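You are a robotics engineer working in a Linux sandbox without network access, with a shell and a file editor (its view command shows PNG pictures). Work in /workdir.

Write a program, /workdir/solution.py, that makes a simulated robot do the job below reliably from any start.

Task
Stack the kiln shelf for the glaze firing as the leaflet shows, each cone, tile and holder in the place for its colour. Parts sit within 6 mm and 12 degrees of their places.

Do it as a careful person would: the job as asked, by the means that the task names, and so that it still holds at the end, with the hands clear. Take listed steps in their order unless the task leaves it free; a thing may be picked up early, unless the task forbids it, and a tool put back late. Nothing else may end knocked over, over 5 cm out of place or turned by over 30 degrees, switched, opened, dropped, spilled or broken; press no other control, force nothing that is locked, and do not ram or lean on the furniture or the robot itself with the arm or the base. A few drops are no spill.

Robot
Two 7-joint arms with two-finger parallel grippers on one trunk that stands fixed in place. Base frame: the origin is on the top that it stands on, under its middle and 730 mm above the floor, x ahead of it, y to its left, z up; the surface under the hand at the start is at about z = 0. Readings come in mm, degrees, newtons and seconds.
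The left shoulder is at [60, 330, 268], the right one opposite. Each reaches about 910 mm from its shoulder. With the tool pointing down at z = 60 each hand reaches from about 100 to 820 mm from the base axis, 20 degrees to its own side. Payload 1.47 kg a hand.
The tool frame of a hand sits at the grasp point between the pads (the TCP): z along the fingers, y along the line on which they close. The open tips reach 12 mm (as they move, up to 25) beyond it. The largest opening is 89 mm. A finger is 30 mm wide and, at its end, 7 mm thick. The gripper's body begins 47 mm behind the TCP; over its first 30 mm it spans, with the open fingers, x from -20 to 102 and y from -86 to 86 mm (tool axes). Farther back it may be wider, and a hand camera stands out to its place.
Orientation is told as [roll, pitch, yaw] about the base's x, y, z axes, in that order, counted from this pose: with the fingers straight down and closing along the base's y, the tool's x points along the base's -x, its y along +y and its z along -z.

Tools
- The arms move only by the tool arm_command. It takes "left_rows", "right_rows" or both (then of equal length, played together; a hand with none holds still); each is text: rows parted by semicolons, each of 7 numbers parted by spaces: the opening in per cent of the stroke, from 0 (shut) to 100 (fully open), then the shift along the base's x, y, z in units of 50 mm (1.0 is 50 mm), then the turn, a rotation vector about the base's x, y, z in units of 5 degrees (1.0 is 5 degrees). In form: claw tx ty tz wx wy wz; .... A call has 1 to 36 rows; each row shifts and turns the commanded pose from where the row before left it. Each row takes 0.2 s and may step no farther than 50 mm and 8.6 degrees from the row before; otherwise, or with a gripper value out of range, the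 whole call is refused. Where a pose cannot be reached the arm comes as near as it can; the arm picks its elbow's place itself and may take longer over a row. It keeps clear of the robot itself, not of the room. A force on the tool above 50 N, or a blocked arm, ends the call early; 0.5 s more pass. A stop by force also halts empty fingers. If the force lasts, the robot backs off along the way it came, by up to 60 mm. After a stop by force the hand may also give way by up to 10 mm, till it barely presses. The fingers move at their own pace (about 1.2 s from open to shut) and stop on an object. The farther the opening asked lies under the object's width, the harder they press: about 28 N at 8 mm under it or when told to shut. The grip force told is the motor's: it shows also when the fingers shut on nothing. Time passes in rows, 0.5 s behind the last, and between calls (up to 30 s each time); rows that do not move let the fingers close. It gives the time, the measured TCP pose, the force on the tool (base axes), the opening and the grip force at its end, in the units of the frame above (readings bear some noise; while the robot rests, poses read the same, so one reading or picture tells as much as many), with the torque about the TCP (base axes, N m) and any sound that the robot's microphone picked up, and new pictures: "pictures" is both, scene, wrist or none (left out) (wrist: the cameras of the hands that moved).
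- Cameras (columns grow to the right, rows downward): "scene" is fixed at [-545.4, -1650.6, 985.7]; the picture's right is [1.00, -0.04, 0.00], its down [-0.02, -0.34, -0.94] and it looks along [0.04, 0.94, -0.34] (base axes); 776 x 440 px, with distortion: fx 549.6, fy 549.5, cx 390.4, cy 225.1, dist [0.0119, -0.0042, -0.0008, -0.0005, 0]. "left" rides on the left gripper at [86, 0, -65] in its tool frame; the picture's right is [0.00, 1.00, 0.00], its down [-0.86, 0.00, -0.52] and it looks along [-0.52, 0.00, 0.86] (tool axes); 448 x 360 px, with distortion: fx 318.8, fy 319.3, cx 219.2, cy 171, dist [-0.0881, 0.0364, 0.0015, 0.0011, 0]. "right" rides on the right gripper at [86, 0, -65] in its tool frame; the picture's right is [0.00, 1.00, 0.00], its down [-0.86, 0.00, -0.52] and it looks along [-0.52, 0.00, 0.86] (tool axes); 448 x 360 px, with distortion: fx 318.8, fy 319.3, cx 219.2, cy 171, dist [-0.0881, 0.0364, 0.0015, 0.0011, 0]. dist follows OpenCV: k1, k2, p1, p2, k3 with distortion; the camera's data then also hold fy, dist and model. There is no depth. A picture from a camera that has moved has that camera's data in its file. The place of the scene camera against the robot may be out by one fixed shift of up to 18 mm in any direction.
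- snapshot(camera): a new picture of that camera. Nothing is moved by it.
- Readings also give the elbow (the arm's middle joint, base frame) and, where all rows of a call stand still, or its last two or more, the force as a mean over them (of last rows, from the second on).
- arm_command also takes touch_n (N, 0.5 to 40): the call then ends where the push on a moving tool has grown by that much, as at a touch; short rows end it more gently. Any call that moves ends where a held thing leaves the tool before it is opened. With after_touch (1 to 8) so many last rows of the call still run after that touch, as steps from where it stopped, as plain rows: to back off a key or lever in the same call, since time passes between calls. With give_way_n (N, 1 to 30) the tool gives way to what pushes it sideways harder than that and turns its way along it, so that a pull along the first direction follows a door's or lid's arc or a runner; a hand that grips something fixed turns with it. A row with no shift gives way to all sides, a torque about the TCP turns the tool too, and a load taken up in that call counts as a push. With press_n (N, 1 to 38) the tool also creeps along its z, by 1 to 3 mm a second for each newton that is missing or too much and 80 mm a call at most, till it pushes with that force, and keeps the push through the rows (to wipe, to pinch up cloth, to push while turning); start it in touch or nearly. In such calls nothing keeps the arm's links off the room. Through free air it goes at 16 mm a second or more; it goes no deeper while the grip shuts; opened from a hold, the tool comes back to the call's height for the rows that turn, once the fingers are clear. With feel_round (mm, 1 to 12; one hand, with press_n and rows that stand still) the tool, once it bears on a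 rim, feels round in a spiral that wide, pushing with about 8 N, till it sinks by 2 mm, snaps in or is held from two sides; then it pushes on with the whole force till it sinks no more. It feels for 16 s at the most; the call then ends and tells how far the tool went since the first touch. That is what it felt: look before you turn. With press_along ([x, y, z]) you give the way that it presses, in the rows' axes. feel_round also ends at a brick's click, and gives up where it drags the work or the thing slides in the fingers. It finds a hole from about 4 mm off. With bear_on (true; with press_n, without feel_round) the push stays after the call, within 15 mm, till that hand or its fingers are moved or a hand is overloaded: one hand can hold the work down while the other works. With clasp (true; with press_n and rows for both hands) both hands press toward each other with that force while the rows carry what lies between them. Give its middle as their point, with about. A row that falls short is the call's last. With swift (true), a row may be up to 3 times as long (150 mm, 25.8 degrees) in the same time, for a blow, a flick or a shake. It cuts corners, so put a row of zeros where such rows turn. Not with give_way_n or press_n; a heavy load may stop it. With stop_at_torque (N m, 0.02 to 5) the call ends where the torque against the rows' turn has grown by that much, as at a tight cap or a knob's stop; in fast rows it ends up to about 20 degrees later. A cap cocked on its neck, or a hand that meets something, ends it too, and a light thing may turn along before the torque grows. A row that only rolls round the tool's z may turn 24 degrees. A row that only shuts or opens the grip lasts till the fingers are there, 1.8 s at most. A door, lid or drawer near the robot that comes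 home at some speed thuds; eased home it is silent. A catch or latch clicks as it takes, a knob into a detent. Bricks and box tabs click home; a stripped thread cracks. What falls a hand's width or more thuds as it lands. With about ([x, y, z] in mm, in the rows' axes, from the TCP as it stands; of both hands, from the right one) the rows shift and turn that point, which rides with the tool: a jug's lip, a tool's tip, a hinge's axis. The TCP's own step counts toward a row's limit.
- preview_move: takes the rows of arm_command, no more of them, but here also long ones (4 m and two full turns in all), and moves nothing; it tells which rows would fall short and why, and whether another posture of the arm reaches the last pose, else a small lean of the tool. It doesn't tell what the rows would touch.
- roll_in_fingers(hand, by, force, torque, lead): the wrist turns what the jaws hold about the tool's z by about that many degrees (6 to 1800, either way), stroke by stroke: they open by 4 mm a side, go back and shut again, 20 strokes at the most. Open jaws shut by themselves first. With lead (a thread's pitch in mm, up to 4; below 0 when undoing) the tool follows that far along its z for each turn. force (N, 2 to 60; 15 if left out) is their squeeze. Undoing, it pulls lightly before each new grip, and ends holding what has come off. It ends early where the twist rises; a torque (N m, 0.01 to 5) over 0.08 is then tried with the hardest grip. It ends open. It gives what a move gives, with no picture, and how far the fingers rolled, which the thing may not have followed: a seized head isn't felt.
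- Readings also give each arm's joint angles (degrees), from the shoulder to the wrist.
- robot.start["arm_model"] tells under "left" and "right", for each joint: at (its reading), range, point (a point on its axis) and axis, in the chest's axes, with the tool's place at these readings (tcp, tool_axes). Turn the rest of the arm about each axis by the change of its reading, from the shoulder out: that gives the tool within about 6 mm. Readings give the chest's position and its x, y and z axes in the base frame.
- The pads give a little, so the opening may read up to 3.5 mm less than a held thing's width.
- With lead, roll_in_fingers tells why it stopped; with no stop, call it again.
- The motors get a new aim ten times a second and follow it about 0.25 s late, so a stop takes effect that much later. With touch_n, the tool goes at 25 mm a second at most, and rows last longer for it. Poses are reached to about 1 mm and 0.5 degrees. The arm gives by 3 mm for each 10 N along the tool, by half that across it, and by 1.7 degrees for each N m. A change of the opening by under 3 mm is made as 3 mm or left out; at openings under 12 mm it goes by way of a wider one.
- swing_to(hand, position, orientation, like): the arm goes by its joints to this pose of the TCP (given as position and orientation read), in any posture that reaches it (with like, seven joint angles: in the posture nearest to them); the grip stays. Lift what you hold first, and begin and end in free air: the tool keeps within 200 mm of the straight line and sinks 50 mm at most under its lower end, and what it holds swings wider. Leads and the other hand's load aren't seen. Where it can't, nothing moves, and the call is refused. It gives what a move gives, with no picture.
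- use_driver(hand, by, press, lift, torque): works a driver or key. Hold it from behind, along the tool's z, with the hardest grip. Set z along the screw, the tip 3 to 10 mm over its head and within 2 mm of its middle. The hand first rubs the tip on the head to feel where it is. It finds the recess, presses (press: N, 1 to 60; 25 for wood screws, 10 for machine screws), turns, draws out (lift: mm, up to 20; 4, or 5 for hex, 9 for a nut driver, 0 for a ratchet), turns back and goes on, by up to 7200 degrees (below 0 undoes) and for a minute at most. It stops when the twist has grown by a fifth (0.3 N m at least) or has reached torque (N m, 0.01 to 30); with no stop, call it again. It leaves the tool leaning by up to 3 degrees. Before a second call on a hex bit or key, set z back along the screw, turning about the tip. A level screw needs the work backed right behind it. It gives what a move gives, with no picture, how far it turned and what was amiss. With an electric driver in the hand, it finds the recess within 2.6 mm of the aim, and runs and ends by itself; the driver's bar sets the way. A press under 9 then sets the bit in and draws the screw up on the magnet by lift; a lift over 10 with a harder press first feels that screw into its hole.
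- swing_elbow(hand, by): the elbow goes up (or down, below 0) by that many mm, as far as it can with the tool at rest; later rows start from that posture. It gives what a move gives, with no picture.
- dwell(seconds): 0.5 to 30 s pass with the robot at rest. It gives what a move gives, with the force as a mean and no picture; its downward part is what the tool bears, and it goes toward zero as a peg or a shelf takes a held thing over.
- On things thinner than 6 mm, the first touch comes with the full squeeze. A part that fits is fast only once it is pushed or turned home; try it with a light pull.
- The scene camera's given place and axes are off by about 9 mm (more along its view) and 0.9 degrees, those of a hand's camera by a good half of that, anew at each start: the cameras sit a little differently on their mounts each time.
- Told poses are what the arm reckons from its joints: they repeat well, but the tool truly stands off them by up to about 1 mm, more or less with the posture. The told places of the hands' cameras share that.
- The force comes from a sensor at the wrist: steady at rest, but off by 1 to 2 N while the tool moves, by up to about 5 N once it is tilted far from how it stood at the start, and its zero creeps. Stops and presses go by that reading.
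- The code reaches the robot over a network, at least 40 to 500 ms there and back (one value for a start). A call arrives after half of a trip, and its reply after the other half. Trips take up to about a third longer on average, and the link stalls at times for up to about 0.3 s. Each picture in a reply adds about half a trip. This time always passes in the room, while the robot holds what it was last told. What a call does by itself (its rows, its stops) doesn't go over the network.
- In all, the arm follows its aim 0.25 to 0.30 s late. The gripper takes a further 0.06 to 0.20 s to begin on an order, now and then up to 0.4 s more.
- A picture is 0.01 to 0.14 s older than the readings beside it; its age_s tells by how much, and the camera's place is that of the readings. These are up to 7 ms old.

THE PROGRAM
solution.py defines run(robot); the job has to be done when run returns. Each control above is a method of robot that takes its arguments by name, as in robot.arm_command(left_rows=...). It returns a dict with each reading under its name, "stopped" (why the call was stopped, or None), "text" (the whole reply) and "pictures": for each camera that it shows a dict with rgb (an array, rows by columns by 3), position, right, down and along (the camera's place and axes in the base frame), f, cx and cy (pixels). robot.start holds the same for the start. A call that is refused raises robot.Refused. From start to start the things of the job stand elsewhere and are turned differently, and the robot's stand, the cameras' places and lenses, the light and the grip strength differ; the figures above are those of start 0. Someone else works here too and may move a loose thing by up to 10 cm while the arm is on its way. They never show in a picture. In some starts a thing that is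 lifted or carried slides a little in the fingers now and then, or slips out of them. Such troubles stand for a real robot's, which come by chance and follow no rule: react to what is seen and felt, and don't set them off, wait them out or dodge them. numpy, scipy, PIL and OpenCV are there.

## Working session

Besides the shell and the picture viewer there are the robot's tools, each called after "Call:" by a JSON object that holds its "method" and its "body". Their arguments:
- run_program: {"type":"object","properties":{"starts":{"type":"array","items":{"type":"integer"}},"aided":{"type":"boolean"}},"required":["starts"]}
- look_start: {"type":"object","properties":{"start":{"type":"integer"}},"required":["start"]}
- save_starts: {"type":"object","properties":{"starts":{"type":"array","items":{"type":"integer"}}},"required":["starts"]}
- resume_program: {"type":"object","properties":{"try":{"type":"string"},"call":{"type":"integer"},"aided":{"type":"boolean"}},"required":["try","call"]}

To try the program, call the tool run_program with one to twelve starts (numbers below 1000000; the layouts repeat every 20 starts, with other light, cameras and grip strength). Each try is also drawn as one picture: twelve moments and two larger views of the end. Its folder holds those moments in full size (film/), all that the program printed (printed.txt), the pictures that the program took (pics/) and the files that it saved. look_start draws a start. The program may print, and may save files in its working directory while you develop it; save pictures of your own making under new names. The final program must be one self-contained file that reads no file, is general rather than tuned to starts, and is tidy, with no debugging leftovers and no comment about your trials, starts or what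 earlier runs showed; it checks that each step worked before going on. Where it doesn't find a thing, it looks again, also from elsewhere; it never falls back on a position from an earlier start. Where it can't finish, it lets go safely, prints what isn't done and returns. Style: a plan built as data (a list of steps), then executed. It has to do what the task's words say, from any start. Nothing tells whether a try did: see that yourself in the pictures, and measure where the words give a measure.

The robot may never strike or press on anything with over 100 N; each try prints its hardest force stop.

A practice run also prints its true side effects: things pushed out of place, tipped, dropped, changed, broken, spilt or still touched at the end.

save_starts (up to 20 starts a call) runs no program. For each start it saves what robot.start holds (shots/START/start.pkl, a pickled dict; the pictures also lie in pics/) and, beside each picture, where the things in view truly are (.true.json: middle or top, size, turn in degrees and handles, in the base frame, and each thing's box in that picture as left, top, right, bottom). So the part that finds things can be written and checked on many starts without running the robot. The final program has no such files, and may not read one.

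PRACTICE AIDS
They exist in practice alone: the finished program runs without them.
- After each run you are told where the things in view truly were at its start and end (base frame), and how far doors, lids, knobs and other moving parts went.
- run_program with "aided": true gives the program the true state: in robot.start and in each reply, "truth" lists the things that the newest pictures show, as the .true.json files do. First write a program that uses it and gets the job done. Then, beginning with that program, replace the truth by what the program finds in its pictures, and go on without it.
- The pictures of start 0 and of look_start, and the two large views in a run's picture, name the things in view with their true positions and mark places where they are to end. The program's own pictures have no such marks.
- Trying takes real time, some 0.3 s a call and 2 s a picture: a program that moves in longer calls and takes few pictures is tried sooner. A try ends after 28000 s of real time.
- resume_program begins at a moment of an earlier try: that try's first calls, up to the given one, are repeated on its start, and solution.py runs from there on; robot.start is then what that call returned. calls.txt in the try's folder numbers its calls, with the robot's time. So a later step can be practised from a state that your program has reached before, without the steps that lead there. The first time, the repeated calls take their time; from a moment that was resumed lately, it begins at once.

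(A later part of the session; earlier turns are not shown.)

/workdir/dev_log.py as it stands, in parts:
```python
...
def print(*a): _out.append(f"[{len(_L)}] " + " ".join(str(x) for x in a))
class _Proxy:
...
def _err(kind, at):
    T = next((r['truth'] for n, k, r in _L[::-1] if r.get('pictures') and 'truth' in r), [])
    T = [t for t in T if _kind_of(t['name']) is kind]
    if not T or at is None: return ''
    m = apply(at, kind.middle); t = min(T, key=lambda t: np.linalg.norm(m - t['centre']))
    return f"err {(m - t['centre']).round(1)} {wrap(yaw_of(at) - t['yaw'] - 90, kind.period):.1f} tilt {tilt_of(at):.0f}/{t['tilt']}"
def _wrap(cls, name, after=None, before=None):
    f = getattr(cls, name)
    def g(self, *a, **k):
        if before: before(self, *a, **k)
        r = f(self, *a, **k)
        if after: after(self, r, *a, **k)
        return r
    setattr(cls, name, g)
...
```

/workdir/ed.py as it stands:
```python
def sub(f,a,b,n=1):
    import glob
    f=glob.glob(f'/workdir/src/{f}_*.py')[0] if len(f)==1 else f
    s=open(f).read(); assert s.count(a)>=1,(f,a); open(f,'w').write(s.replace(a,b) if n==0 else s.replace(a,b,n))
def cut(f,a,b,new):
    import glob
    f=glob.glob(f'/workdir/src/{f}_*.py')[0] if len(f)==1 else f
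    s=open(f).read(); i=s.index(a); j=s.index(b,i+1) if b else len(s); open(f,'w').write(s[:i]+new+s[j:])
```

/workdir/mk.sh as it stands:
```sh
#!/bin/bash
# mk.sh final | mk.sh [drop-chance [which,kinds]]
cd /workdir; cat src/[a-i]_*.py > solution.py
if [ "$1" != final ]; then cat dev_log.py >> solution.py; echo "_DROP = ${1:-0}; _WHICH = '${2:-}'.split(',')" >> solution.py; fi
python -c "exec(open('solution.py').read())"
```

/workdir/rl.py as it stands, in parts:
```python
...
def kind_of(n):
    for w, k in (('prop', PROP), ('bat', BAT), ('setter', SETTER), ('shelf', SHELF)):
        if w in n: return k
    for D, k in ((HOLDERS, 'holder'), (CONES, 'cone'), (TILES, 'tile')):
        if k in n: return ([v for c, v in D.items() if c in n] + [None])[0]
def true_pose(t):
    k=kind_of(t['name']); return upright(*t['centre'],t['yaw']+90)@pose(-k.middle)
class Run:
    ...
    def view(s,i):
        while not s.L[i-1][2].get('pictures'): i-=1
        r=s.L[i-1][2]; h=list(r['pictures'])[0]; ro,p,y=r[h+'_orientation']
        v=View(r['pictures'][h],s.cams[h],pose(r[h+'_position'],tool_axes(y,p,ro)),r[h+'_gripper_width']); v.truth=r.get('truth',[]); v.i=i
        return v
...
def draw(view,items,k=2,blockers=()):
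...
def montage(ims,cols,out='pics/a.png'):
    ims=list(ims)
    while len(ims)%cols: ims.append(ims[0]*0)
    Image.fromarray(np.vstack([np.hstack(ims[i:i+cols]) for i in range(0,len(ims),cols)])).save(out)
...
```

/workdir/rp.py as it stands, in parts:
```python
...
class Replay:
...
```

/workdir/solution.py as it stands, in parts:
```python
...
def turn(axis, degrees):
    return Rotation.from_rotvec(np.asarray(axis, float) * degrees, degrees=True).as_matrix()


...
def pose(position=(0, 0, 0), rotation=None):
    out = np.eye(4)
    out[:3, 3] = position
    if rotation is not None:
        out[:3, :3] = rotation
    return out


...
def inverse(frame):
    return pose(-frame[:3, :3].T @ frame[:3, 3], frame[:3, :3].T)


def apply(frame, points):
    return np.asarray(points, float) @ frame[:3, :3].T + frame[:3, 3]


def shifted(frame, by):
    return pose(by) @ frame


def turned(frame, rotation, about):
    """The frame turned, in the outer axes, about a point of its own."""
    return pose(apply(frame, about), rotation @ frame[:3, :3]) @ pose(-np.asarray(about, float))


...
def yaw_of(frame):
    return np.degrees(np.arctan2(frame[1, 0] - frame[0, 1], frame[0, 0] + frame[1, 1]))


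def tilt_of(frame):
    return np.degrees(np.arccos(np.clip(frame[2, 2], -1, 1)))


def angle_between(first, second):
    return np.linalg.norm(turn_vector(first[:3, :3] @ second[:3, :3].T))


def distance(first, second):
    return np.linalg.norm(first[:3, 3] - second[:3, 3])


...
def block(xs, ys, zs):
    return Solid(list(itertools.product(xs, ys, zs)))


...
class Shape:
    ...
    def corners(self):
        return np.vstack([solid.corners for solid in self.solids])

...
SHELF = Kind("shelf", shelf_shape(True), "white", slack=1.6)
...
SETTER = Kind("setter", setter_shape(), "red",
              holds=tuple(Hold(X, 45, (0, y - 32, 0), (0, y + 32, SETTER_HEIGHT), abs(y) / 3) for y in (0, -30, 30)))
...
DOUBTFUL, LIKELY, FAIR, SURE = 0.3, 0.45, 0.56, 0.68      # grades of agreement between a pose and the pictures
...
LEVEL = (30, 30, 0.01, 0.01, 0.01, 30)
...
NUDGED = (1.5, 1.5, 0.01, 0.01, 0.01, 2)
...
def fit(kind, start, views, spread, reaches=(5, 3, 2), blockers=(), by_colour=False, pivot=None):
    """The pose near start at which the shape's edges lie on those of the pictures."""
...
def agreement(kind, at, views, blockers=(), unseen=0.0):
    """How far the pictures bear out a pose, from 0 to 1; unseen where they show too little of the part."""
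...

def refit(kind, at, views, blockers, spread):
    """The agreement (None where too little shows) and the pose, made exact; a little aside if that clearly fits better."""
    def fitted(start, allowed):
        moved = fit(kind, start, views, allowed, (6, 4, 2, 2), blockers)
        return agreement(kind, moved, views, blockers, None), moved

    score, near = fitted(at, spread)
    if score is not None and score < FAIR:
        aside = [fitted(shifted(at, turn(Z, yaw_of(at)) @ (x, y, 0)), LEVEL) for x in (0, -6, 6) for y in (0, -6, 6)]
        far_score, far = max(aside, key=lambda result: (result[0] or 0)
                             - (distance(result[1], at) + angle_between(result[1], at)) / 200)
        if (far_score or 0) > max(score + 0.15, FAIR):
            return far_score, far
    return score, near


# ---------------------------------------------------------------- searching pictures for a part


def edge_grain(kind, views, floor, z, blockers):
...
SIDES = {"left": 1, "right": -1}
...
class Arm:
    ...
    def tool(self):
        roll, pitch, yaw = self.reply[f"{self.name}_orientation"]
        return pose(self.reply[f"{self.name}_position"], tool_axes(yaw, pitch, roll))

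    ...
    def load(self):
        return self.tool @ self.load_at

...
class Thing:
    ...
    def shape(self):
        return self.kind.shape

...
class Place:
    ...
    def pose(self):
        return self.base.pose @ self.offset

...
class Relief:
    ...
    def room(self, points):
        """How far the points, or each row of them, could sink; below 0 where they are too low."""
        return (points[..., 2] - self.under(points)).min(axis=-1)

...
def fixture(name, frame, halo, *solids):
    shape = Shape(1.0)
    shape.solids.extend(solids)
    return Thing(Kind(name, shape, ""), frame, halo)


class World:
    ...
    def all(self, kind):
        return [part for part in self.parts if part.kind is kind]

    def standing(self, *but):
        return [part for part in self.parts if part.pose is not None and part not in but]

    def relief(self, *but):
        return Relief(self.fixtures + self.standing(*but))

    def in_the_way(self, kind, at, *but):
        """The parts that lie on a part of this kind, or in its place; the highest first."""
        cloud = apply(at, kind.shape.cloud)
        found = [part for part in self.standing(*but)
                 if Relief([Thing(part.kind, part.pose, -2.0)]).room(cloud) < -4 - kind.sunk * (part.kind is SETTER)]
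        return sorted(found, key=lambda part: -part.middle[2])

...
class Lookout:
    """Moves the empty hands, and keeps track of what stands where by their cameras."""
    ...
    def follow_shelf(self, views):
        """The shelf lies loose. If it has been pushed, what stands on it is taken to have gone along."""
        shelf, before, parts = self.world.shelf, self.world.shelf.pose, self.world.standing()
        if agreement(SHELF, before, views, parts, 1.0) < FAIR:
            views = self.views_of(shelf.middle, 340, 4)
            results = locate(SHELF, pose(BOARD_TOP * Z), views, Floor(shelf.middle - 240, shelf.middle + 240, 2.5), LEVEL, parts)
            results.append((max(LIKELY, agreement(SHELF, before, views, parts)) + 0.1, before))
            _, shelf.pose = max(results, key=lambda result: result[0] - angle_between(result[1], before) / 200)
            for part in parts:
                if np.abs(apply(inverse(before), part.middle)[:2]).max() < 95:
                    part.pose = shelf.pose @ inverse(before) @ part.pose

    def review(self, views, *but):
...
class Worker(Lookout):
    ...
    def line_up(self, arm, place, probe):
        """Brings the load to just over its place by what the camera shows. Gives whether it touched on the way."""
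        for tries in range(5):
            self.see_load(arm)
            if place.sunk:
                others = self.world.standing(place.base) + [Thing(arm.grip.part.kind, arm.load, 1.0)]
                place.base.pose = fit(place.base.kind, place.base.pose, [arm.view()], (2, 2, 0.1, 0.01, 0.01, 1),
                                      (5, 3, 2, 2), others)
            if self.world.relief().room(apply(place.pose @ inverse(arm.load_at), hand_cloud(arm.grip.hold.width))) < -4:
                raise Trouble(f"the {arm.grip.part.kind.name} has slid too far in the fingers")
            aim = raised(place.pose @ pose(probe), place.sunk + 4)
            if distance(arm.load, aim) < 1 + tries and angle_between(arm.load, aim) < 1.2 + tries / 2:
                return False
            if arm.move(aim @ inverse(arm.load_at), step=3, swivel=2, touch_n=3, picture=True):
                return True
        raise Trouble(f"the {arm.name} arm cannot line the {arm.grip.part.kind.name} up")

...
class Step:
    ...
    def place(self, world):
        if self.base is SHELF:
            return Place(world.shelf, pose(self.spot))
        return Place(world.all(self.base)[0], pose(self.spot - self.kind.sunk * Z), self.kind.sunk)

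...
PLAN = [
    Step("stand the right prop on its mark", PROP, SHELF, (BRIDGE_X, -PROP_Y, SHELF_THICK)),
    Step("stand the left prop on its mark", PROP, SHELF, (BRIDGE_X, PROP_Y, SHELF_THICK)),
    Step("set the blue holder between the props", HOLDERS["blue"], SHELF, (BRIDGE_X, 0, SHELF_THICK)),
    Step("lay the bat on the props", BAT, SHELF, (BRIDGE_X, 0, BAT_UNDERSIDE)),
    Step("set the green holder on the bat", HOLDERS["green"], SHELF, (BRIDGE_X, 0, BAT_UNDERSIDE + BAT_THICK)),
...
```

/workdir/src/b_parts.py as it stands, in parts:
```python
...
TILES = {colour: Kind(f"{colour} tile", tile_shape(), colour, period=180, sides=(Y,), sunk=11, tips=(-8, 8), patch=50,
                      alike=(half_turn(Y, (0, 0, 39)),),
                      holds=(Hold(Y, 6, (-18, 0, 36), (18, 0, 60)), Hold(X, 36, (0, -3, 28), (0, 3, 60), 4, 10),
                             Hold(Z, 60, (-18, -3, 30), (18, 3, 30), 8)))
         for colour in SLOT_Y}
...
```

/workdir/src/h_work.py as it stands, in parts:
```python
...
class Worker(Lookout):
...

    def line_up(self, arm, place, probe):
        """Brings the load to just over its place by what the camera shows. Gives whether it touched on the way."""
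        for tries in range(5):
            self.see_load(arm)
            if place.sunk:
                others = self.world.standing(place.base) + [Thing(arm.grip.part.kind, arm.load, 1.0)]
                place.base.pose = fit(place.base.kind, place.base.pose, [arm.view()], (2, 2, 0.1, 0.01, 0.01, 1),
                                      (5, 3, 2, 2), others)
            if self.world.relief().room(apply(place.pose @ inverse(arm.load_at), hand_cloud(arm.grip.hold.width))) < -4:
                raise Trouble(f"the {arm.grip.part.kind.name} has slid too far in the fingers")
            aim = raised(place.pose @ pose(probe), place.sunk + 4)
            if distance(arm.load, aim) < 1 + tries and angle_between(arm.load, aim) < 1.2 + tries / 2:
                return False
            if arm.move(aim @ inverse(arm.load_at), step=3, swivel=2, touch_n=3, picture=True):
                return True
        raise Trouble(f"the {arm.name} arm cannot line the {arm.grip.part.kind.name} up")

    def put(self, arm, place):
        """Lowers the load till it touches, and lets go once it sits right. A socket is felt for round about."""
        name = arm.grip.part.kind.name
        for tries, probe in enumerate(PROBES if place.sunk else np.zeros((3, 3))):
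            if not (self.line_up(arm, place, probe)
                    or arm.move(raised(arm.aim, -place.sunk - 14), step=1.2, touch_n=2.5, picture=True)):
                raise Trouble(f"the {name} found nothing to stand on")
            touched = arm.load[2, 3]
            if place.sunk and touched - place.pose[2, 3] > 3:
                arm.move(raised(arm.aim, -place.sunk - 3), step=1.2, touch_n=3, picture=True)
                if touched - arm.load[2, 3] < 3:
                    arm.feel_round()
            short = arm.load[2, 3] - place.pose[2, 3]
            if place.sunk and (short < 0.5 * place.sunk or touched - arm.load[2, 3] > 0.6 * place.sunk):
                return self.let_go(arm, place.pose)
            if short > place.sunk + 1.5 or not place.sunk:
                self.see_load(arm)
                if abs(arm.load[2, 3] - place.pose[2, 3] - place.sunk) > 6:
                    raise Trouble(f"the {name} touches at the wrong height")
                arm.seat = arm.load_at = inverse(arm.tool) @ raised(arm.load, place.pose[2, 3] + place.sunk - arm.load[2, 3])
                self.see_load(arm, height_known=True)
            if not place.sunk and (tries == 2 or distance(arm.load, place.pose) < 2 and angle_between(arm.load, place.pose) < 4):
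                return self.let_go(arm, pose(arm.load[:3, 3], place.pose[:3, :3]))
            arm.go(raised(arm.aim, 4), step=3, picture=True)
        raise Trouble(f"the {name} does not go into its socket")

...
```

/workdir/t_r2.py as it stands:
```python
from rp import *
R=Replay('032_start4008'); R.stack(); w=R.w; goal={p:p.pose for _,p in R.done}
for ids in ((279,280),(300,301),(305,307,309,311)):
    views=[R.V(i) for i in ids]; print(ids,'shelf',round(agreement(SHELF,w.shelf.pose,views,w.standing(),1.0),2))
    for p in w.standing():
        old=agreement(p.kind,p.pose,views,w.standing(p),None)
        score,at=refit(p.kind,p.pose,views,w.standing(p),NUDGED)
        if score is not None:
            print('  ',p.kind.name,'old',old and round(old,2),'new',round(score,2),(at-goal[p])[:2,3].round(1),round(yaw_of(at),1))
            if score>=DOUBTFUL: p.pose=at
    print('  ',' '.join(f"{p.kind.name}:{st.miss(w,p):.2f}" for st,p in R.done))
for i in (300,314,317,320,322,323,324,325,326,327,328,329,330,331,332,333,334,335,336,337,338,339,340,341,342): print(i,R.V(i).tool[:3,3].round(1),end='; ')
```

```bash
cd /workdir && python - <<'E'
from ed import *
cut('d','def refit(','\n\n# ---------------------------------------------------------------- searching','''def refit(kind, at, views, blockers, spread):
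    """The agreement (None where too little shows) and the pose, made exact; aside or leaning if that clearly fits better."""
    def fitted(start, allowed):
        moved = fit(kind, start, views, allowed, (6, 4, 2, 2), blockers)
        return agreement(kind, moved, views, blockers, None), moved

    score, near = fitted(at, spread)
    if score is None:
        return score, near
    others = [fitted(turned(at, turn(at[:3, 0], angle), kind.sunk / 2 * Z), NUDGED) for angle in kind.tips]
    if score < FAIR:
        others += [fitted(shifted(at, turn(Z, yaw_of(at)) @ (x, y, 0)), LEVEL) for x in (0, -6, 6) for y in (0, -6, 6)]
    far_score, far = max([(score, near)] + others, key=lambda result: (result[0] or 0)
                         - (distance(result[1], at) + angle_between(result[1], at)) / 200)
    return (far_score, far) if (far_score or 0) > max(score + 0.15, FAIR) else (score, near)
''')
sub('f','''    def in_the_way(self''','''    def shift(self, base, at):
        """Gives the shelf or the setter a new pose. What stands on it is taken to have gone along."""
        for part in self.standing(base):
            if np.all(np.abs(apply(inverse(base.pose), part.middle))[:2] < base.shape.corners.max(axis=0)[:2]):
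                part.pose = at @ inverse(base.pose) @ part.pose
        base.pose = at

    def in_the_way(self''')
sub('g','''"""The shelf lies loose. If it has been pushed, what stands on it is taken to have gone along."""''','''"""The shelf lies loose: finds it anew if it has been pushed."""''')
sub('g','''            _, shelf.pose = max(results, key=lambda result: result[0] - angle_between(result[1], before) / 200)
            for part in parts:
                if np.abs(apply(inverse(before), part.middle)[:2]).max() < 95:
                    part.pose = shelf.pose @ inverse(before) @ part.pose
''','''            _, seen = max(results, key=lambda result: result[0] - angle_between(result[1], before) / 200)
            self.world.shift(shelf, seen)
''')
sub('h','''                place.base.pose = fit(place.base.kind, place.base.pose, [arm.view()], (2, 2, 0.1, 0.01, 0.01, 1),
                                      (5, 3, 2, 2), others)
''','''                _, seen = refit(place.base.kind, place.base.pose, [arm.view()], others, (2, 2, 0.1, 0.01, 0.01, 1))
                self.world.shift(place.base, seen)
''')
E
cat src/[a-i]_*.py > /tmp/new.py; diff old/final_b.py /tmp/new.py; cp old/final_b.py solution.py; awk 'length>130' /tmp/new.py; python t_r2.py 2>&1 | grep "blue tile"
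cat > t_r4.py <<'E'
from rl import *
from multiprocessing import Pool
def one(run):
    R=Run(run); rng=np.random.default_rng(1); out=[]; n=[0,0]
    for i,(name,k,r) in enumerate(R.L,1):
        if not r.get('pictures') or 'truth' not in r or i<25: continue
        v=R.view(i); h=list(r['pictures'])[0]; op=r[h+'_gripper_width']
        things=[Thing(kind_of(t['name']),true_pose(t)) for t in v.truth if kind_of(t['name']) not in (None,SHELF) and t['tilt']<3 and 'board' not in t['name']]
        for th in things:
            others=[o for o in things if o is not th]
            start=shifted(th.pose,np.r_[rng.normal(0,.7,2),0])
            if th.kind.tips and op>80:
                for spread in (NUDGED,LEVEL):
                    s,at=refit(th.kind,start,[v],others,spread); n[0]+=s is not None
                    if tilt_of(at)>4: out.append(f"{run} {i} {th.kind.name} false lean {s:.2f} tool z {v.tool[2,3]:.0f}")
            if th.kind is SETTER and op<20 and np.linalg.norm((v.tool[:3,3]-th.middle)[:2])<80 and v.tool[2,3]<140 and th.pose[2,3]>20:
                s,at=refit(SETTER,start,[v],others,(2,2,.1,.01,.01,1)); n[1]+=1
                if distance(at,th.pose)>2.5 or angle_between(at,th.pose)>1.5: out.append(f"{run} {i} setter {s} {(at-th.pose)[:3,3].round(1)} {angle_between(at,th.pose):.1f}")
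    return f"{run} tiles {n[0]} setter {n[1]}\n"+''.join(o+'\n' for o in out)
if __name__=='__main__':
    runs=[p.split('/')[1] for p in sorted(glob.glob('runs/03[01]_*/log.pkl'))]
    print(''.join(Pool(4).map(one,runs)))
E
nproc; time python t_r4.py
```

```text
329a330
>     tips: tuple = ()            # the angles about its x at which it can stay leaning in its slot
400c401
< TILES = {colour: Kind(f"{colour} tile", tile_shape(), colour, period=180, sides=(Y,), sunk=11, patch=50,
---
> TILES = {colour: Kind(f"{colour} tile", tile_shape(), colour, period=180, sides=(Y,), sunk=11, tips=(-8, 8), patch=50,
711c712
<     """The agreement (None where too little shows) and the pose, made exact; a little aside if that clearly fits better."""
---
>     """The agreement (None where too little shows) and the pose, made exact; aside or leaning if that clearly fits better."""
717,723c718,725
<     if score is not None and score < FAIR:
<         aside = [fitted(shifted(at, turn(Z, yaw_of(at)) @ (x, y, 0)), LEVEL) for x in (0, -6, 6) for y in (0, -6, 6)]
<         far_score, far = max(aside, key=lambda result: (result[0] or 0)
<                              - (distance(result[1], at) + angle_between(result[1], at)) / 200)
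<         if (far_score or 0) > max(score + 0.15, FAIR):
<             return far_score, far
<     return score, near
---
>     if score is None:
>         return score, near
>     others = [fitted(turned(at, turn(at[:3, 0], angle), kind.sunk / 2 * Z), NUDGED) for angle in kind.tips]
>     if score < FAIR:
>         others += [fitted(shifted(at, turn(Z, yaw_of(at)) @ (x, y, 0)), LEVEL) for x in (0, -6, 6) for y in (0, -6, 6)]
>     far_score, far = max([(score, near)] + others, key=lambda result: (result[0] or 0)
>                          - (distance(result[1], at) + angle_between(result[1], at)) / 200)
>     return (far_score, far) if (far_score or 0) > max(score + 0.15, FAIR) else (score, near)
1134a1137,1143
>     def shift(self, base, at):
>         """Gives the shelf or the setter a new pose. What stands on it is taken to have gone along."""
>         for part in self.standing(base):
>             if np.all(np.abs(apply(inverse(base.pose), part.middle))[:2] < base.shape.corners.max(axis=0)[:2]):
>                 part.pose = at @ inverse(base.pose) @ part.pose
>         base.pose = at
> 
1448c1457
<         """The shelf lies loose. If it has been pushed, what stands on it is taken to have gone along."""
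---
>         """The shelf lies loose: finds it anew if it has been pushed."""
1454,1457c1463,1464
<             _, shelf.pose = max(results, key=lambda result: result[0] - angle_between(result[1], before) / 200)
<             for part in parts:
<                 if np.abs(apply(inverse(before), part.middle)[:2]).max() < 95:
<                     part.pose = shelf.pose @ inverse(before) @ part.pose
---
>             _, seen = max(results, key=lambda result: result[0] - angle_between(result[1], before) / 200)
>             self.world.shift(shelf, seen)
1703,1704c1710,1711
<                 place.base.pose = fit(place.base.kind, place.base.pose, [arm.view()], (2, 2, 0.1, 0.01, 0.01, 1),
<                                       (5, 3, 2, 2), others)
---
>                 _, seen = refit(place.base.kind, place.base.pose, [arm.view()], others, (2, 2, 0.1, 0.01, 0.01, 1))
>                 self.world.shift(place.base, seen)
   blue tile old 0.02 new 0.72 [1.4 1.4] 0.4
   prop:0.00 prop:0.00 blue holder:0.20 bat:0.17 green holder:0.16 setter:0.14 yellow cone:0.11 pink cone:0.05 white cone:0.14 blue tile:0.17 green tile:0.18
   blue tile old 0.04 new 0.82 [2.5 1.5] 0.4
   prop:0.00 prop:0.00 blue holder:0.18 bat:0.10 green holder:0.16 setter:0.34 yellow cone:0.16 pink cone:0.11 white cone:0.16 blue tile:0.83 green tile:0.11
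   blue tile old 0.81 new 0.83 [2.5 1.6] -0.3
   prop:0.16 prop:0.34 blue holder:0.11 bat:0.17 green holder:0.17 setter:0.33 yellow cone:0.13 pink cone:0.06 white cone:0.12 blue tile:0.85 green tile:0.11
2
030_start2008 tiles 94 setter 19
030_start2014 tiles 76 setter 17
030_start2015 tiles 88 setter 19
031_start3003 tiles 98 setter 22
031_start3006 tiles 104 setter 21
031_start3006 211 setter 0.6285687633958903 [-0.9  7.3  0. ] 0.2
031_start3008 tiles 116 setter 21
031_start3008 171 blue tile false lean 0.74 tool z 254
031_start3008 171 blue tile false lean 0.74 tool z 254
031_start3011 tiles 76 setter 16
031_start3011 188 setter 0.6115536746172224 [-0.5  3.4 -0. ] 0.0
031_start3011 192 green tile false lean 0.67 tool z 211
031_start3011 192 green tile false lean 0.67 tool z 211
031_start3014 tiles 72 setter 17
031_start3015 tiles 124 setter 21

real	0m28.268s
user	0m48.631s
sys	0m1.681s
```

```bash
cd /workdir && cat > t_r5.py <<'E'
from rl import *
ims=[]
for run,i,kind in (('031_start3006',211,SETTER),('031_start3011',188,SETTER),('031_start3008',171,TILES['blue']),('031_start3011',192,TILES['green'])):
    R=Run(run); v=R.view(i)
    things=[Thing(kind_of(t['name']),true_pose(t)) for t in v.truth if kind_of(t['name']) not in (None,SHELF) and t['tilt']<3 and 'board' not in t['name']]
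    th=next(t for t in things if t.kind is kind); others=[o for o in things if o is not th]
    print(run,i,[t.kind.name for t in things],'true',round(agreement(kind,th.pose,[v],others),2))
    rng=np.random.default_rng(0)
    for k in range(4):
        st=shifted(th.pose,np.r_[rng.normal(0,.7,2),0])
        m=fit(kind,st,[v],(2,2,.1,.01,.01,1),(5,3,2,2),others); s,at=refit(kind,st,[v],others,(2,2,.1,.01,.01,1))
        print('   fit',round(agreement(kind,m,[v],others),2),(m-th.pose)[:2,3].round(1),'refit',round(s,2),(at-th.pose)[:2,3].round(1),round(tilt_of(at)))
    ims.append(draw(v,[(kind,th.pose)],1.6,others))
montage(ims,2)
E
python t_r5.py
```

```text
031_start3006 211 ['prop', 'prop', 'bat', 'setter', 'pink cone', 'yellow cone', 'white cone', 'blue holder', 'green tile', 'green holder'] true 0.25
   fit 0.78 [-0.8  0.5] refit 0.78 [-0.8  0.5] 0
   fit 0.46 [-0.8 -0.1] refit 0.63 [-0.9  7.3] 0
   fit 0.78 [-0.8  0.5] refit 0.78 [-0.8  0.5] 0
   fit 0.46 [-0.8 -0.1] refit 0.46 [-0.8 -0.1] 0
031_start3011 188 ['prop', 'prop', 'bat', 'setter', 'pink cone', 'yellow cone', 'white cone', 'blue tile', 'blue holder', 'green tile', 'green holder'] true 0.36
   fit 0.94 [-0.5 -0.1] refit 0.95 [-0.5 -0.1] 0
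   fit 0.95 [-0.5  0.1] refit 0.95 [-0.5  0.1] 0
   fit 0.96 [-0.5  0.3] refit 0.96 [-0.5  0.3] 0
   fit 0.96 [-0.5  0.7] refit 0.96 [-0.5  0.7] 0
031_start3008 171 ['prop', 'prop', 'bat', 'setter', 'pink cone', 'yellow cone', 'white cone', 'blue tile', 'blue holder', 'green tile', 'green holder'] true 0.08
   fit 0.55 [ 0.2 -1.5] refit 0.75 [ 0.2 -4.4] 8
   fit 0.56 [ 0.2 -1.5] refit 0.75 [ 0.3 -4.4] 8
   fit 0.55 [ 0.2 -1.5] refit 0.74 [ 0.2 -4.3] 8
   fit 0.56 [ 0.2 -1.5] refit 0.74 [ 0.3 -4.3] 8
031_start3011 192 ['prop', 'prop', 'bat', 'setter', 'pink cone', 'yellow cone', 'white cone', 'blue tile', 'blue holder', 'green tile', 'green holder'] true 0.33
   fit 0.5 [-0.9 -0.4] refit 0.69 [-1.3  2. ] 8
   fit 0.5 [-0.9 -0.4] refit 0.67 [-1.3  2. ] 8
   fit 0.5 [-0.9 -0.4] refit 0.68 [-1.3  2.1] 8
   fit 0.5 [-0.8 -0.4] refit 0.68 [-1.2  2.1] 8
```

View /workdir/pics/a.png

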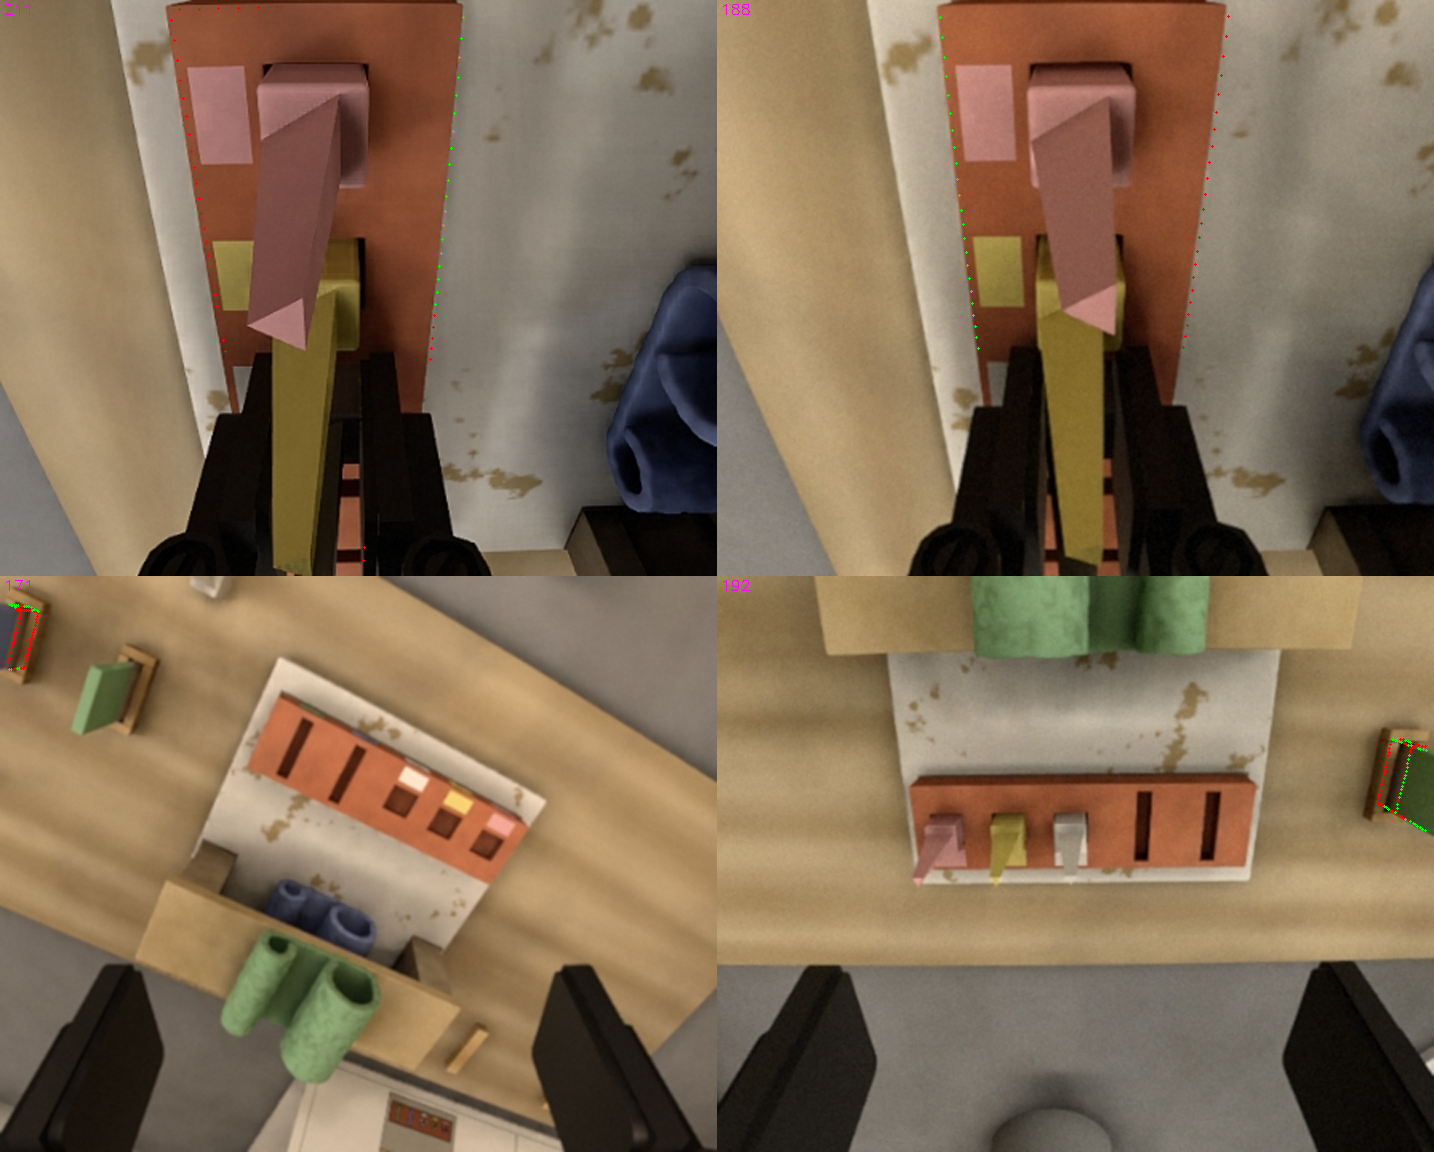

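```bash
cd /workdir && python - <<'E'
from ed import *
sub('h','''    def line_up(self, arm, place, probe):''','''    def follow_setter(self, arm, setter, missed):
        """The setter lies loose: refits it under the load, and also a little aside once a socket has been missed."""
        views, others = [arm.view()], self.world.standing(setter) + [Thing(arm.grip.part.kind, arm.load, 1.0)]
        at = fit(SETTER, setter.pose, views, (2, 2, 0.1, 0.01, 0.01, 1), (5, 3, 2, 2), others)
        self.world.shift(setter, refit(SETTER, at, views, others, NUDGED)[1] if missed else at)

    def line_up(self, arm, place, probe, missed):''')
cut('h','''                others = self.world.standing(place.base)''','''            if self.world.relief().room(apply(place.pose''','''                self.follow_setter(arm, place.base, missed)
''')
sub('h','''self.line_up(arm, place, probe)
''','''self.line_up(arm, place, probe, tries > 0)
''')
E
grep -n "def follow_setter" -A24 src/h_work.py
python - <<'E'
from rp import *
R=Replay('032_start4008')
st=pickle.load(open('runs/031_start3008/log.pkl','rb'))[0]
seed=dict(cams={h:(c.mount.tolist(),c.cast.tolist()) for h,c in R.cams.items()},shelf=R.w.shelf.pose.tolist(),model={h:{'point':np.asarray(st['arm_model'][h]['point']).tolist()} for h in SIDES},chest=list(map(float,st['chest position'])))
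open('dev_seed.py','w').write(f'''
_SEED = {seed!r}
def _survey(self):
    for a in self.arms: a.camera.mount, a.camera.cast = np.array(_SEED['cams'][a.name][0]), np.float32(_SEED['cams'][a.name][1])
    w = self.world = World(np.array(_SEED['shelf']), [a.shoulder for a in self.arms]); free = list(w.parts)
    for st in PLAN:
        p = next(p for p in free if p.kind is st.kind); free.remove(p); p.pose = st.place(w).pose
    w.shift(w.all(SETTER)[0], shifted(w.all(SETTER)[0].pose, (1.5, 0.5, 0)))
    for y in (-265, -195): w.fixtures.append(fixture("rack", pose((268, y, 12)), 1.0, block((-25, 25), (-10, 10), (0, 11))))
Lookout.survey = _survey
_pi = _Proxy.__init__
def _pinit(s, r):
    s.r, s.start, s.Refused, s.drop, s.rng = r, dict(r.start), r.Refused, False, np.random.default_rng(0)
    s.start.setdefault('arm_model', _SEED['model']); s.start.setdefault('chest position', _SEED['chest'])
_Proxy.__init__ = _pinit
''')
E
./mk.sh && cat dev_seed.py >> solution.py && python -c "exec(open('solution.py').read())" && echo built
```

```text
228:    def follow_setter(self, arm, setter, missed):
229-        """The setter lies loose: refits it under the load, and also a little aside once a socket has been missed."""
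230-        views, others = [arm.view()], self.world.standing(setter) + [Thing(arm.grip.part.kind, arm.load, 1.0)]
231-        at = fit(SETTER, setter.pose, views, (2, 2, 0.1, 0.01, 0.01, 1), (5, 3, 2, 2), others)
232-        self.world.shift(setter, refit(SETTER, at, views, others, NUDGED)[1] if missed else at)
233-
234-    def line_up(self, arm, place, probe, missed):
235-        """Brings the load to just over its place by what the camera shows. Gives whether it touched on the way."""
236-        for tries in range(5):
237-            self.see_load(arm)
238-            if place.sunk:
239-                self.follow_setter(arm, place.base, missed)
240-            if self.world.relief().room(apply(place.pose @ inverse(arm.load_at), hand_cloud(arm.grip.hold.width))) < -4:
241-                raise Trouble(f"the {arm.grip.part.kind.name} has slid too far in the fingers")
242-            aim = raised(place.pose @ pose(probe), place.sunk + 4)
243-            if distance(arm.load, aim) < 1 + tries and angle_between(arm.load, aim) < 1.2 + tries / 2:
244-                return False
245-            if arm.move(aim @ inverse(arm.load_at), step=3, swivel=2, touch_n=3, picture=True):
246-                return True
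247-        raise Trouble(f"the {arm.name} arm cannot line the {arm.grip.part.kind.name} up")
248-
249-    def put(self, arm, place):
250-        """Lowers the load till it touches, and lets go once it sits right. A socket is felt for round about."""
251-        name = arm.grip.part.kind.name
252-        for tries, probe in enumerate(PROBES if place.sunk else np.zeros((3, 3))):
built
```

Call:
{"method": "resume_program", "body": {"try": "032_start4008", "call": 258, "aided": true}}

```text
start 4008: the program ran to its end; ended at 801 s after 36 calls; force stops 0; side effects: none; picture: runs/033_start4008/film.png
truly, at the start (base frame, mm): kiln prop middle [308.0, 120.0, 40.0], turned -90.0 degrees; kiln prop middle [349.0, 186.0, 40.0], turned -26.0 degrees; narrow kiln bat middle [413.0, 190.0, 27.0], turned -90.0 degrees; test setter middle [169.0, 136.0, 21.0], turned -5.0 degrees; pink witness cone middle [188.0, -230.0, 45.0], turned -90.0 degrees; yellow witness cone middle [188.0, -290.0, 45.0], turned -90.0 degrees; white witness cone middle [188.0, -170.0, 45.0], turned -90.0 degrees; pale blue glaze tile middle [268.0, -265.0, 42.0], turned -90.0 degrees; unfired blue phone holder middle [378.0, -186.0, 32.0], turned -90.0 degrees; pale green glaze tile middle [268.0, -195.0, 42.0], turned -90.0 degrees; unfired green phone holder middle [474.0, -165.0, 30.0], turned 80.0 degrees; marked kiln shelf middle [303.0, -25.0, 18.0], turned -90.0 degrees; glaze load leaflet middle [578.0, 245.0, 133.0], turned -90.0 degrees; kiln load ware board middle [303.0, -25.0, 11.0], turned -90.0 degrees
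truly, at the end (base frame, mm): kiln prop middle [362.0, -104.0, 52.0], turned -90.0 degrees; kiln prop middle [363.0, 54.0, 52.0], turned -90.0 degrees; narrow kiln bat middle [363.0, -24.0, 84.0], turned 91.0 degrees; test setter middle [250.0, -23.0, 33.0], turned -90.0 degrees; pink witness cone middle [250.0, 45.0, 66.0], turned -90.0 degrees; yellow witness cone middle [250.0, 15.0, 66.0], turned -90.0 degrees; white witness cone middle [250.0, -17.0, 66.0], turned -90.0 degrees; pale blue glaze tile middle [250.0, -53.0, 61.0], turned -90.0 degrees; unfired blue phone holder middle [363.0, -23.0, 44.0], turned -90.0 degrees; pale green glaze tile middle [249.0, -88.0, 61.0], turned -90.0 degrees; unfired green phone holder middle [363.0, -23.0, 109.0], turned -89.0 degrees; stout former middle [378.0, -699.0, 21.0], turned -90.0 degrees; glaze load leaflet middle [578.0, 245.0, 133.0], turned -90.0 degrees; former rest middle [378.0, -720.0, 6.0], turned -90.0 degrees
[36] The shelf is stacked.
[36] cpu 9 calls 36 troubles 0
```

```bash
cd /workdir && cut -c1-170 runs/033_start4008/dev.txt
```

```text
[8] ROUND [303. -24.  58.] 4
[8]   load shelf 0.79 err [-0.4  1.1  0. ] 0.1 tilt 0/0
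[8]   review prop True 0.53 err [ 0.   0.4 -0.5] 0.0 tilt 0/0
[8]   review blue tile True 0.73 err [-0.7  0.6 -0.2] -0.4 tilt 8/8
[8]   review yellow cone True 0.77 err [-0.1  0.8  0. ] 0.1 tilt 0/0
[8]   review white cone True 0.77 err [-0.6  0.7  0. ] 0.5 tilt 0/0
[8] REOPENED stand the blue tile in its slot 0.86 [0.7 0.8 0.1] err [-0.7  0.6 -0.2] -0.4 tilt 8/8
[10] GRIP blue tile left w 6 yaw 0 0 lean 8 0 to [250. -53.  31.] open 14.0 26.0 cost 1.2 cpu 4
[11]   confirm blue tile True 0.93 err [-0.3  1.5 -0.2] -0.2 tilt 8/8
[16]   load 0.64 w 6.1 [ 0.6  0.2 -0.7] -0.6 err [0.8 1.2 0.2] 0.4 tilt 8/8
[18]   load 0.48 w 6.1 [ 0.6  0.6 -0.7] -0.7 err [ 0.5  1.6 -0.2] -0.1 tilt 0/1
[18]   load 0.48 w 6.1 [ 0.6  0.6 -0.7] -0.7 err [ 0.5  1.6 -0.2] -0.1 tilt 0/1
[19]   load 0.48 w 6.1 [ 0.7  0.9 -0.7] -0.7 err [-0.2  1.9 -0.6] -0.2 tilt 0/1
[20]   let go [ 0.6 -0.2  0. ]
[24]   confirm blue tile True 0.85 err [-0.2  1.3 -0. ] -0.8 tilt 0/0
[24]   load shelf 0.76 err [-0.4  1.1  0. ] 0.1 tilt 0/0
[24]   review blue holder True 0.83 err [0.5 1.  0.4] -0.2 tilt 0/0
[24]   review bat True 0.71 err [-0.3  1.2 -0. ] -0.6 tilt 0/0
[24]   review prop True 0.6 err [-0.2  1.9 -0.5] 0.3 tilt 0/0
[34] ROUND [303. -24.  58.] 4
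[34]   load shelf 0.78 err [-0.4  1.1  0. ] 0.1 tilt 0/0
[34]   review blue holder True 0.82 err [-0.2 -0.1  0.4] -0.2 tilt 0/0
[34]   review setter True 0.79 err [-0.5  0.1 -0. ] -0.2 tilt 0/0
[34]   review bat True 0.77 err [-0.7 -0.1 -0. ] -0.4 tilt 0/0
[34]   review prop True 0.54 err [-0.2  0.4 -0.5] 0.1 tilt 0/0
[34]   review blue tile True 0.76 err [-0.3  0.1 -0. ] -0.1 tilt 0/0
[34]   review pink cone True 0.8 err [-0.7  0.1 -0. ] -0.3 tilt 0/0
[34]   review yellow cone True 0.8 err [-0.2 -0.1 -0. ] -0.3 tilt 0/0
[34]   review white cone True 0.78 err [-0.8  0.8 -0. ] -0.3 tilt 0/0
[36] The shelf is stacked.
[36] cpu 9 calls 36 troubles 0
```

```bash
cd /workdir && cat >> solution.py <<'E'
_wrap(Worker, 'put', before=lambda w, arm, place: _N.get('bad') or (_N.__setitem__('bad', 1), w.world.shift(place.base, shifted(place.base.pose, (0, 6.5, 0)))))
_wrap(Worker, 'follow_setter', lambda w, r, arm, s, missed: print('  setter', missed, _err(SETTER, s.pose)))
E
python -c "exec(open('solution.py').read())" && echo built
```

```text
built
```

Call:
{"method": "resume_program", "body": {"try": "032_start4008", "call": 258, "aided": true}}

```text
start 4008: the program ran to its end; ended at 929 s after 84 calls; force stops 0; side effects: none; picture: runs/034_start4008/film.png
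truly, at the start (base frame, mm): kiln prop middle [308.0, 120.0, 40.0], turned -90.0 degrees; kiln prop middle [349.0, 186.0, 40.0], turned -26.0 degrees; narrow kiln bat middle [413.0, 190.0, 27.0], turned -90.0 degrees; test setter middle [169.0, 136.0, 21.0], turned -5.0 degrees; pink witness cone middle [188.0, -230.0, 45.0], turned -90.0 degrees; yellow witness cone middle [188.0, -290.0, 45.0], turned -90.0 degrees; white witness cone middle [188.0, -170.0, 45.0], turned -90.0 degrees; pale blue glaze tile middle [268.0, -265.0, 42.0], turned -90.0 degrees; unfired blue phone holder middle [378.0, -186.0, 32.0], turned -90.0 degrees; pale green glaze tile middle [268.0, -195.0, 42.0], turned -90.0 degrees; unfired green phone holder middle [474.0, -165.0, 30.0], turned 80.0 degrees; marked kiln shelf middle [303.0, -25.0, 18.0], turned -90.0 degrees; glaze load leaflet middle [578.0, 245.0, 133.0], turned -90.0 degrees; kiln load ware board middle [303.0, -25.0, 11.0], turned -90.0 degrees
truly, at the end (base frame, mm): kiln prop middle [362.0, -104.0, 52.0], turned -90.0 degrees; kiln prop middle [363.0, 54.0, 52.0], turned -90.0 degrees; narrow kiln bat middle [363.0, -24.0, 84.0], turned 91.0 degrees; test setter middle [249.0, -22.0, 33.0], turned -91.0 degrees; pink witness cone middle [249.0, 46.0, 66.0], turned -90.0 degrees; yellow witness cone middle [249.0, 16.0, 66.0], turned -91.0 degrees; white witness cone middle [248.0, -15.0, 66.0], turned -91.0 degrees; pale blue glaze tile middle [249.0, -52.0, 61.0], turned -90.0 degrees; unfired blue phone holder middle [363.0, -23.0, 44.0], turned -90.0 degrees; pale green glaze tile middle [248.0, -87.0, 61.0], turned -91.0 degrees; unfired green phone holder middle [363.0, -23.0, 109.0], turned -89.0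 degrees; stout former middle [378.0, -699.0, 21.0], turned -90.0 degrees; glaze load leaflet middle [578.0, 245.0, 133.0], turned -90.0 degrees; former rest middle [378.0, -720.0, 6.0], turned -90.0 degrees
[84] The shelf is stacked.
[84] cpu 11 calls 84 troubles 0
```

```bash
cd /workdir && cut -c1-150 runs/034_start4008/dev.txt | grep -v "review\|load"
```

```text
[8] ROUND [303. -24.  58.] 4
[8] REOPENED stand the blue tile in its slot 0.86 [0.7 0.8 0.1] err [-0.7  0.6 -0.2] -0.5 tilt 8/8
[10] GRIP blue tile left w 6 yaw 0 0 lean 8 0 to [250. -53.  31.] open 14.0 26.0 cost 1.2 cpu 4
[11]   confirm blue tile True 0.93 err [-0.3  1.5 -0.2] -0.5 tilt 8/8
[18]   setter False err [-0.   5.8 -0. ] -0.3 tilt 0/0
[19]   setter False err [ 0.1  5.7 -0. ] -0.3 tilt 0/0
[22]   feel ['the left tool went since the first touch: [-1.2, -2.6, -11.1]'] stopped in row 1 (left hand): it sank and bears again, or is held from t
[22]   let go [-0.2 -2.8 -0.1]
[26]   confirm blue tile True 0.87 err [-0.3  1.7 -0. ] -0.2 tilt 0/0
[36] ROUND [250. -17.  33.] 4
[46] ROUND [249. -82.  61.] 4
[55] ROUND [250.  51.  66.] 4
[64] ROUND [251.  21.  66.] 4
[73] ROUND [250. -11.  66.] 4
[83] ROUND [303. -24.  58.] 4
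[84] The shelf is stacked.
[84] cpu 11 calls 84 troubles 0
```

```bash
cd /workdir && sed -i 's/(0, 6.5, 0)/(0, -6.5, 0)/' solution.py && python -c "exec(open('solution.py').read())" && echo built
```

```text
built
```

Call:
{"method": "resume_program", "body": {"try": "032_start4008", "call": 258, "aided": true}}

```text
start 4008: the program ran to its end; ended at 849 s after 50 calls; force stops 0; side effects: none; picture: runs/035_start4008/film.png
truly, at the start (base frame, mm): kiln prop middle [308.0, 120.0, 40.0], turned -90.0 degrees; kiln prop middle [349.0, 186.0, 40.0], turned -26.0 degrees; narrow kiln bat middle [413.0, 190.0, 27.0], turned -90.0 degrees; test setter middle [169.0, 136.0, 21.0], turned -5.0 degrees; pink witness cone middle [188.0, -230.0, 45.0], turned -90.0 degrees; yellow witness cone middle [188.0, -290.0, 45.0], turned -90.0 degrees; white witness cone middle [188.0, -170.0, 45.0], turned -90.0 degrees; pale blue glaze tile middle [268.0, -265.0, 42.0], turned -90.0 degrees; unfired blue phone holder middle [378.0, -186.0, 32.0], turned -90.0 degrees; pale green glaze tile middle [268.0, -195.0, 42.0], turned -90.0 degrees; unfired green phone holder middle [474.0, -165.0, 30.0], turned 80.0 degrees; marked kiln shelf middle [303.0, -25.0, 18.0], turned -90.0 degrees; glaze load leaflet middle [578.0, 245.0, 133.0], turned -90.0 degrees; kiln load ware board middle [303.0, -25.0, 11.0], turned -90.0 degrees
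truly, at the end (base frame, mm): kiln prop middle [362.0, -104.0, 52.0], turned -90.0 degrees; kiln prop middle [363.0, 54.0, 52.0], turned -90.0 degrees; narrow kiln bat middle [363.0, -24.0, 84.0], turned 91.0 degrees; test setter middle [250.0, -23.0, 33.0], turned -90.0 degrees; pink witness cone middle [250.0, 45.0, 66.0], turned -90.0 degrees; yellow witness cone middle [250.0, 15.0, 66.0], turned -90.0 degrees; white witness cone middle [250.0, -17.0, 66.0], turned -90.0 degrees; pale blue glaze tile middle [249.0, -53.0, 61.0], turned -90.0 degrees; unfired blue phone holder middle [363.0, -23.0, 44.0], turned -90.0 degrees; pale green glaze tile middle [249.0, -88.0, 61.0], turned -90.0 degrees; unfired green phone holder middle [363.0, -23.0, 109.0], turned -89.0 degrees; stout former middle [378.0, -699.0, 21.0], turned -90.0 degrees; glaze load leaflet middle [578.0, 245.0, 133.0], turned -90.0 degrees; former rest middle [378.0, -720.0, 6.0], turned -90.0 degrees
[50] The shelf is stacked.
[50] cpu 10 calls 50 troubles 0
```

```bash
cd /workdir && cut -c1-150 runs/035_start4008/dev.txt | grep -v "review\|load"
```

```text
[8] ROUND [303. -24.  58.] 4
[17] ROUND [362.  56.  52.] 4
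[17] REOPENED stand the blue tile in its slot 0.86 [0.7 0.8 0.1] err [-0.7  0.6 -0.2] -0.5 tilt 8/8
[20] GRIP blue tile left w 6 yaw 0 0 lean 8 0 to [250. -53.  31.] open 14.0 26.0 cost 1.2 cpu 5
[21]   confirm blue tile True 0.93 err [-0.6  1.9 -0.2] -0.4 tilt 8/8
[28]   setter False err [-0.3 -6.5 -0. ] -0.1 tilt 0/0
[29]   setter False err [-0.3 -6.3 -0. ] -0.1 tilt 0/0
[32]   feel ['the left tool went since the first touch: [1.1, -0.4, 0.0]'] None
[33]   setter True err [ 0.2  1.7 -0. ] -0.1 tilt 0/0
[34]   setter True err [-0.   1.8 -0. ] -0.1 tilt 0/0
[35]   let go [ 0.  -0.6 -0.4]
[39]   confirm blue tile True 0.9 err [-0.1  1.1 -0. ] -0.5 tilt 0/0
[48] ROUND [303. -24.  58.] 4
[50] The shelf is stacked.
[50] cpu 10 calls 50 troubles 0
```

```bash
cd /workdir && ./mk.sh final && cp solution.py old/final_c.py && md5sum solution.py && grep -c "DEV\|pickle\|_SEED\|truth" solution.py; awk 'length>130' solution.py | wc -l; python -m pyflakes solution.py 2>&1 | head -5
```

```text
f81f9bbbde9c5b5e3a0a3b3378e2036a  solution.py
0
0
python3.13: No module named pyflakes
```

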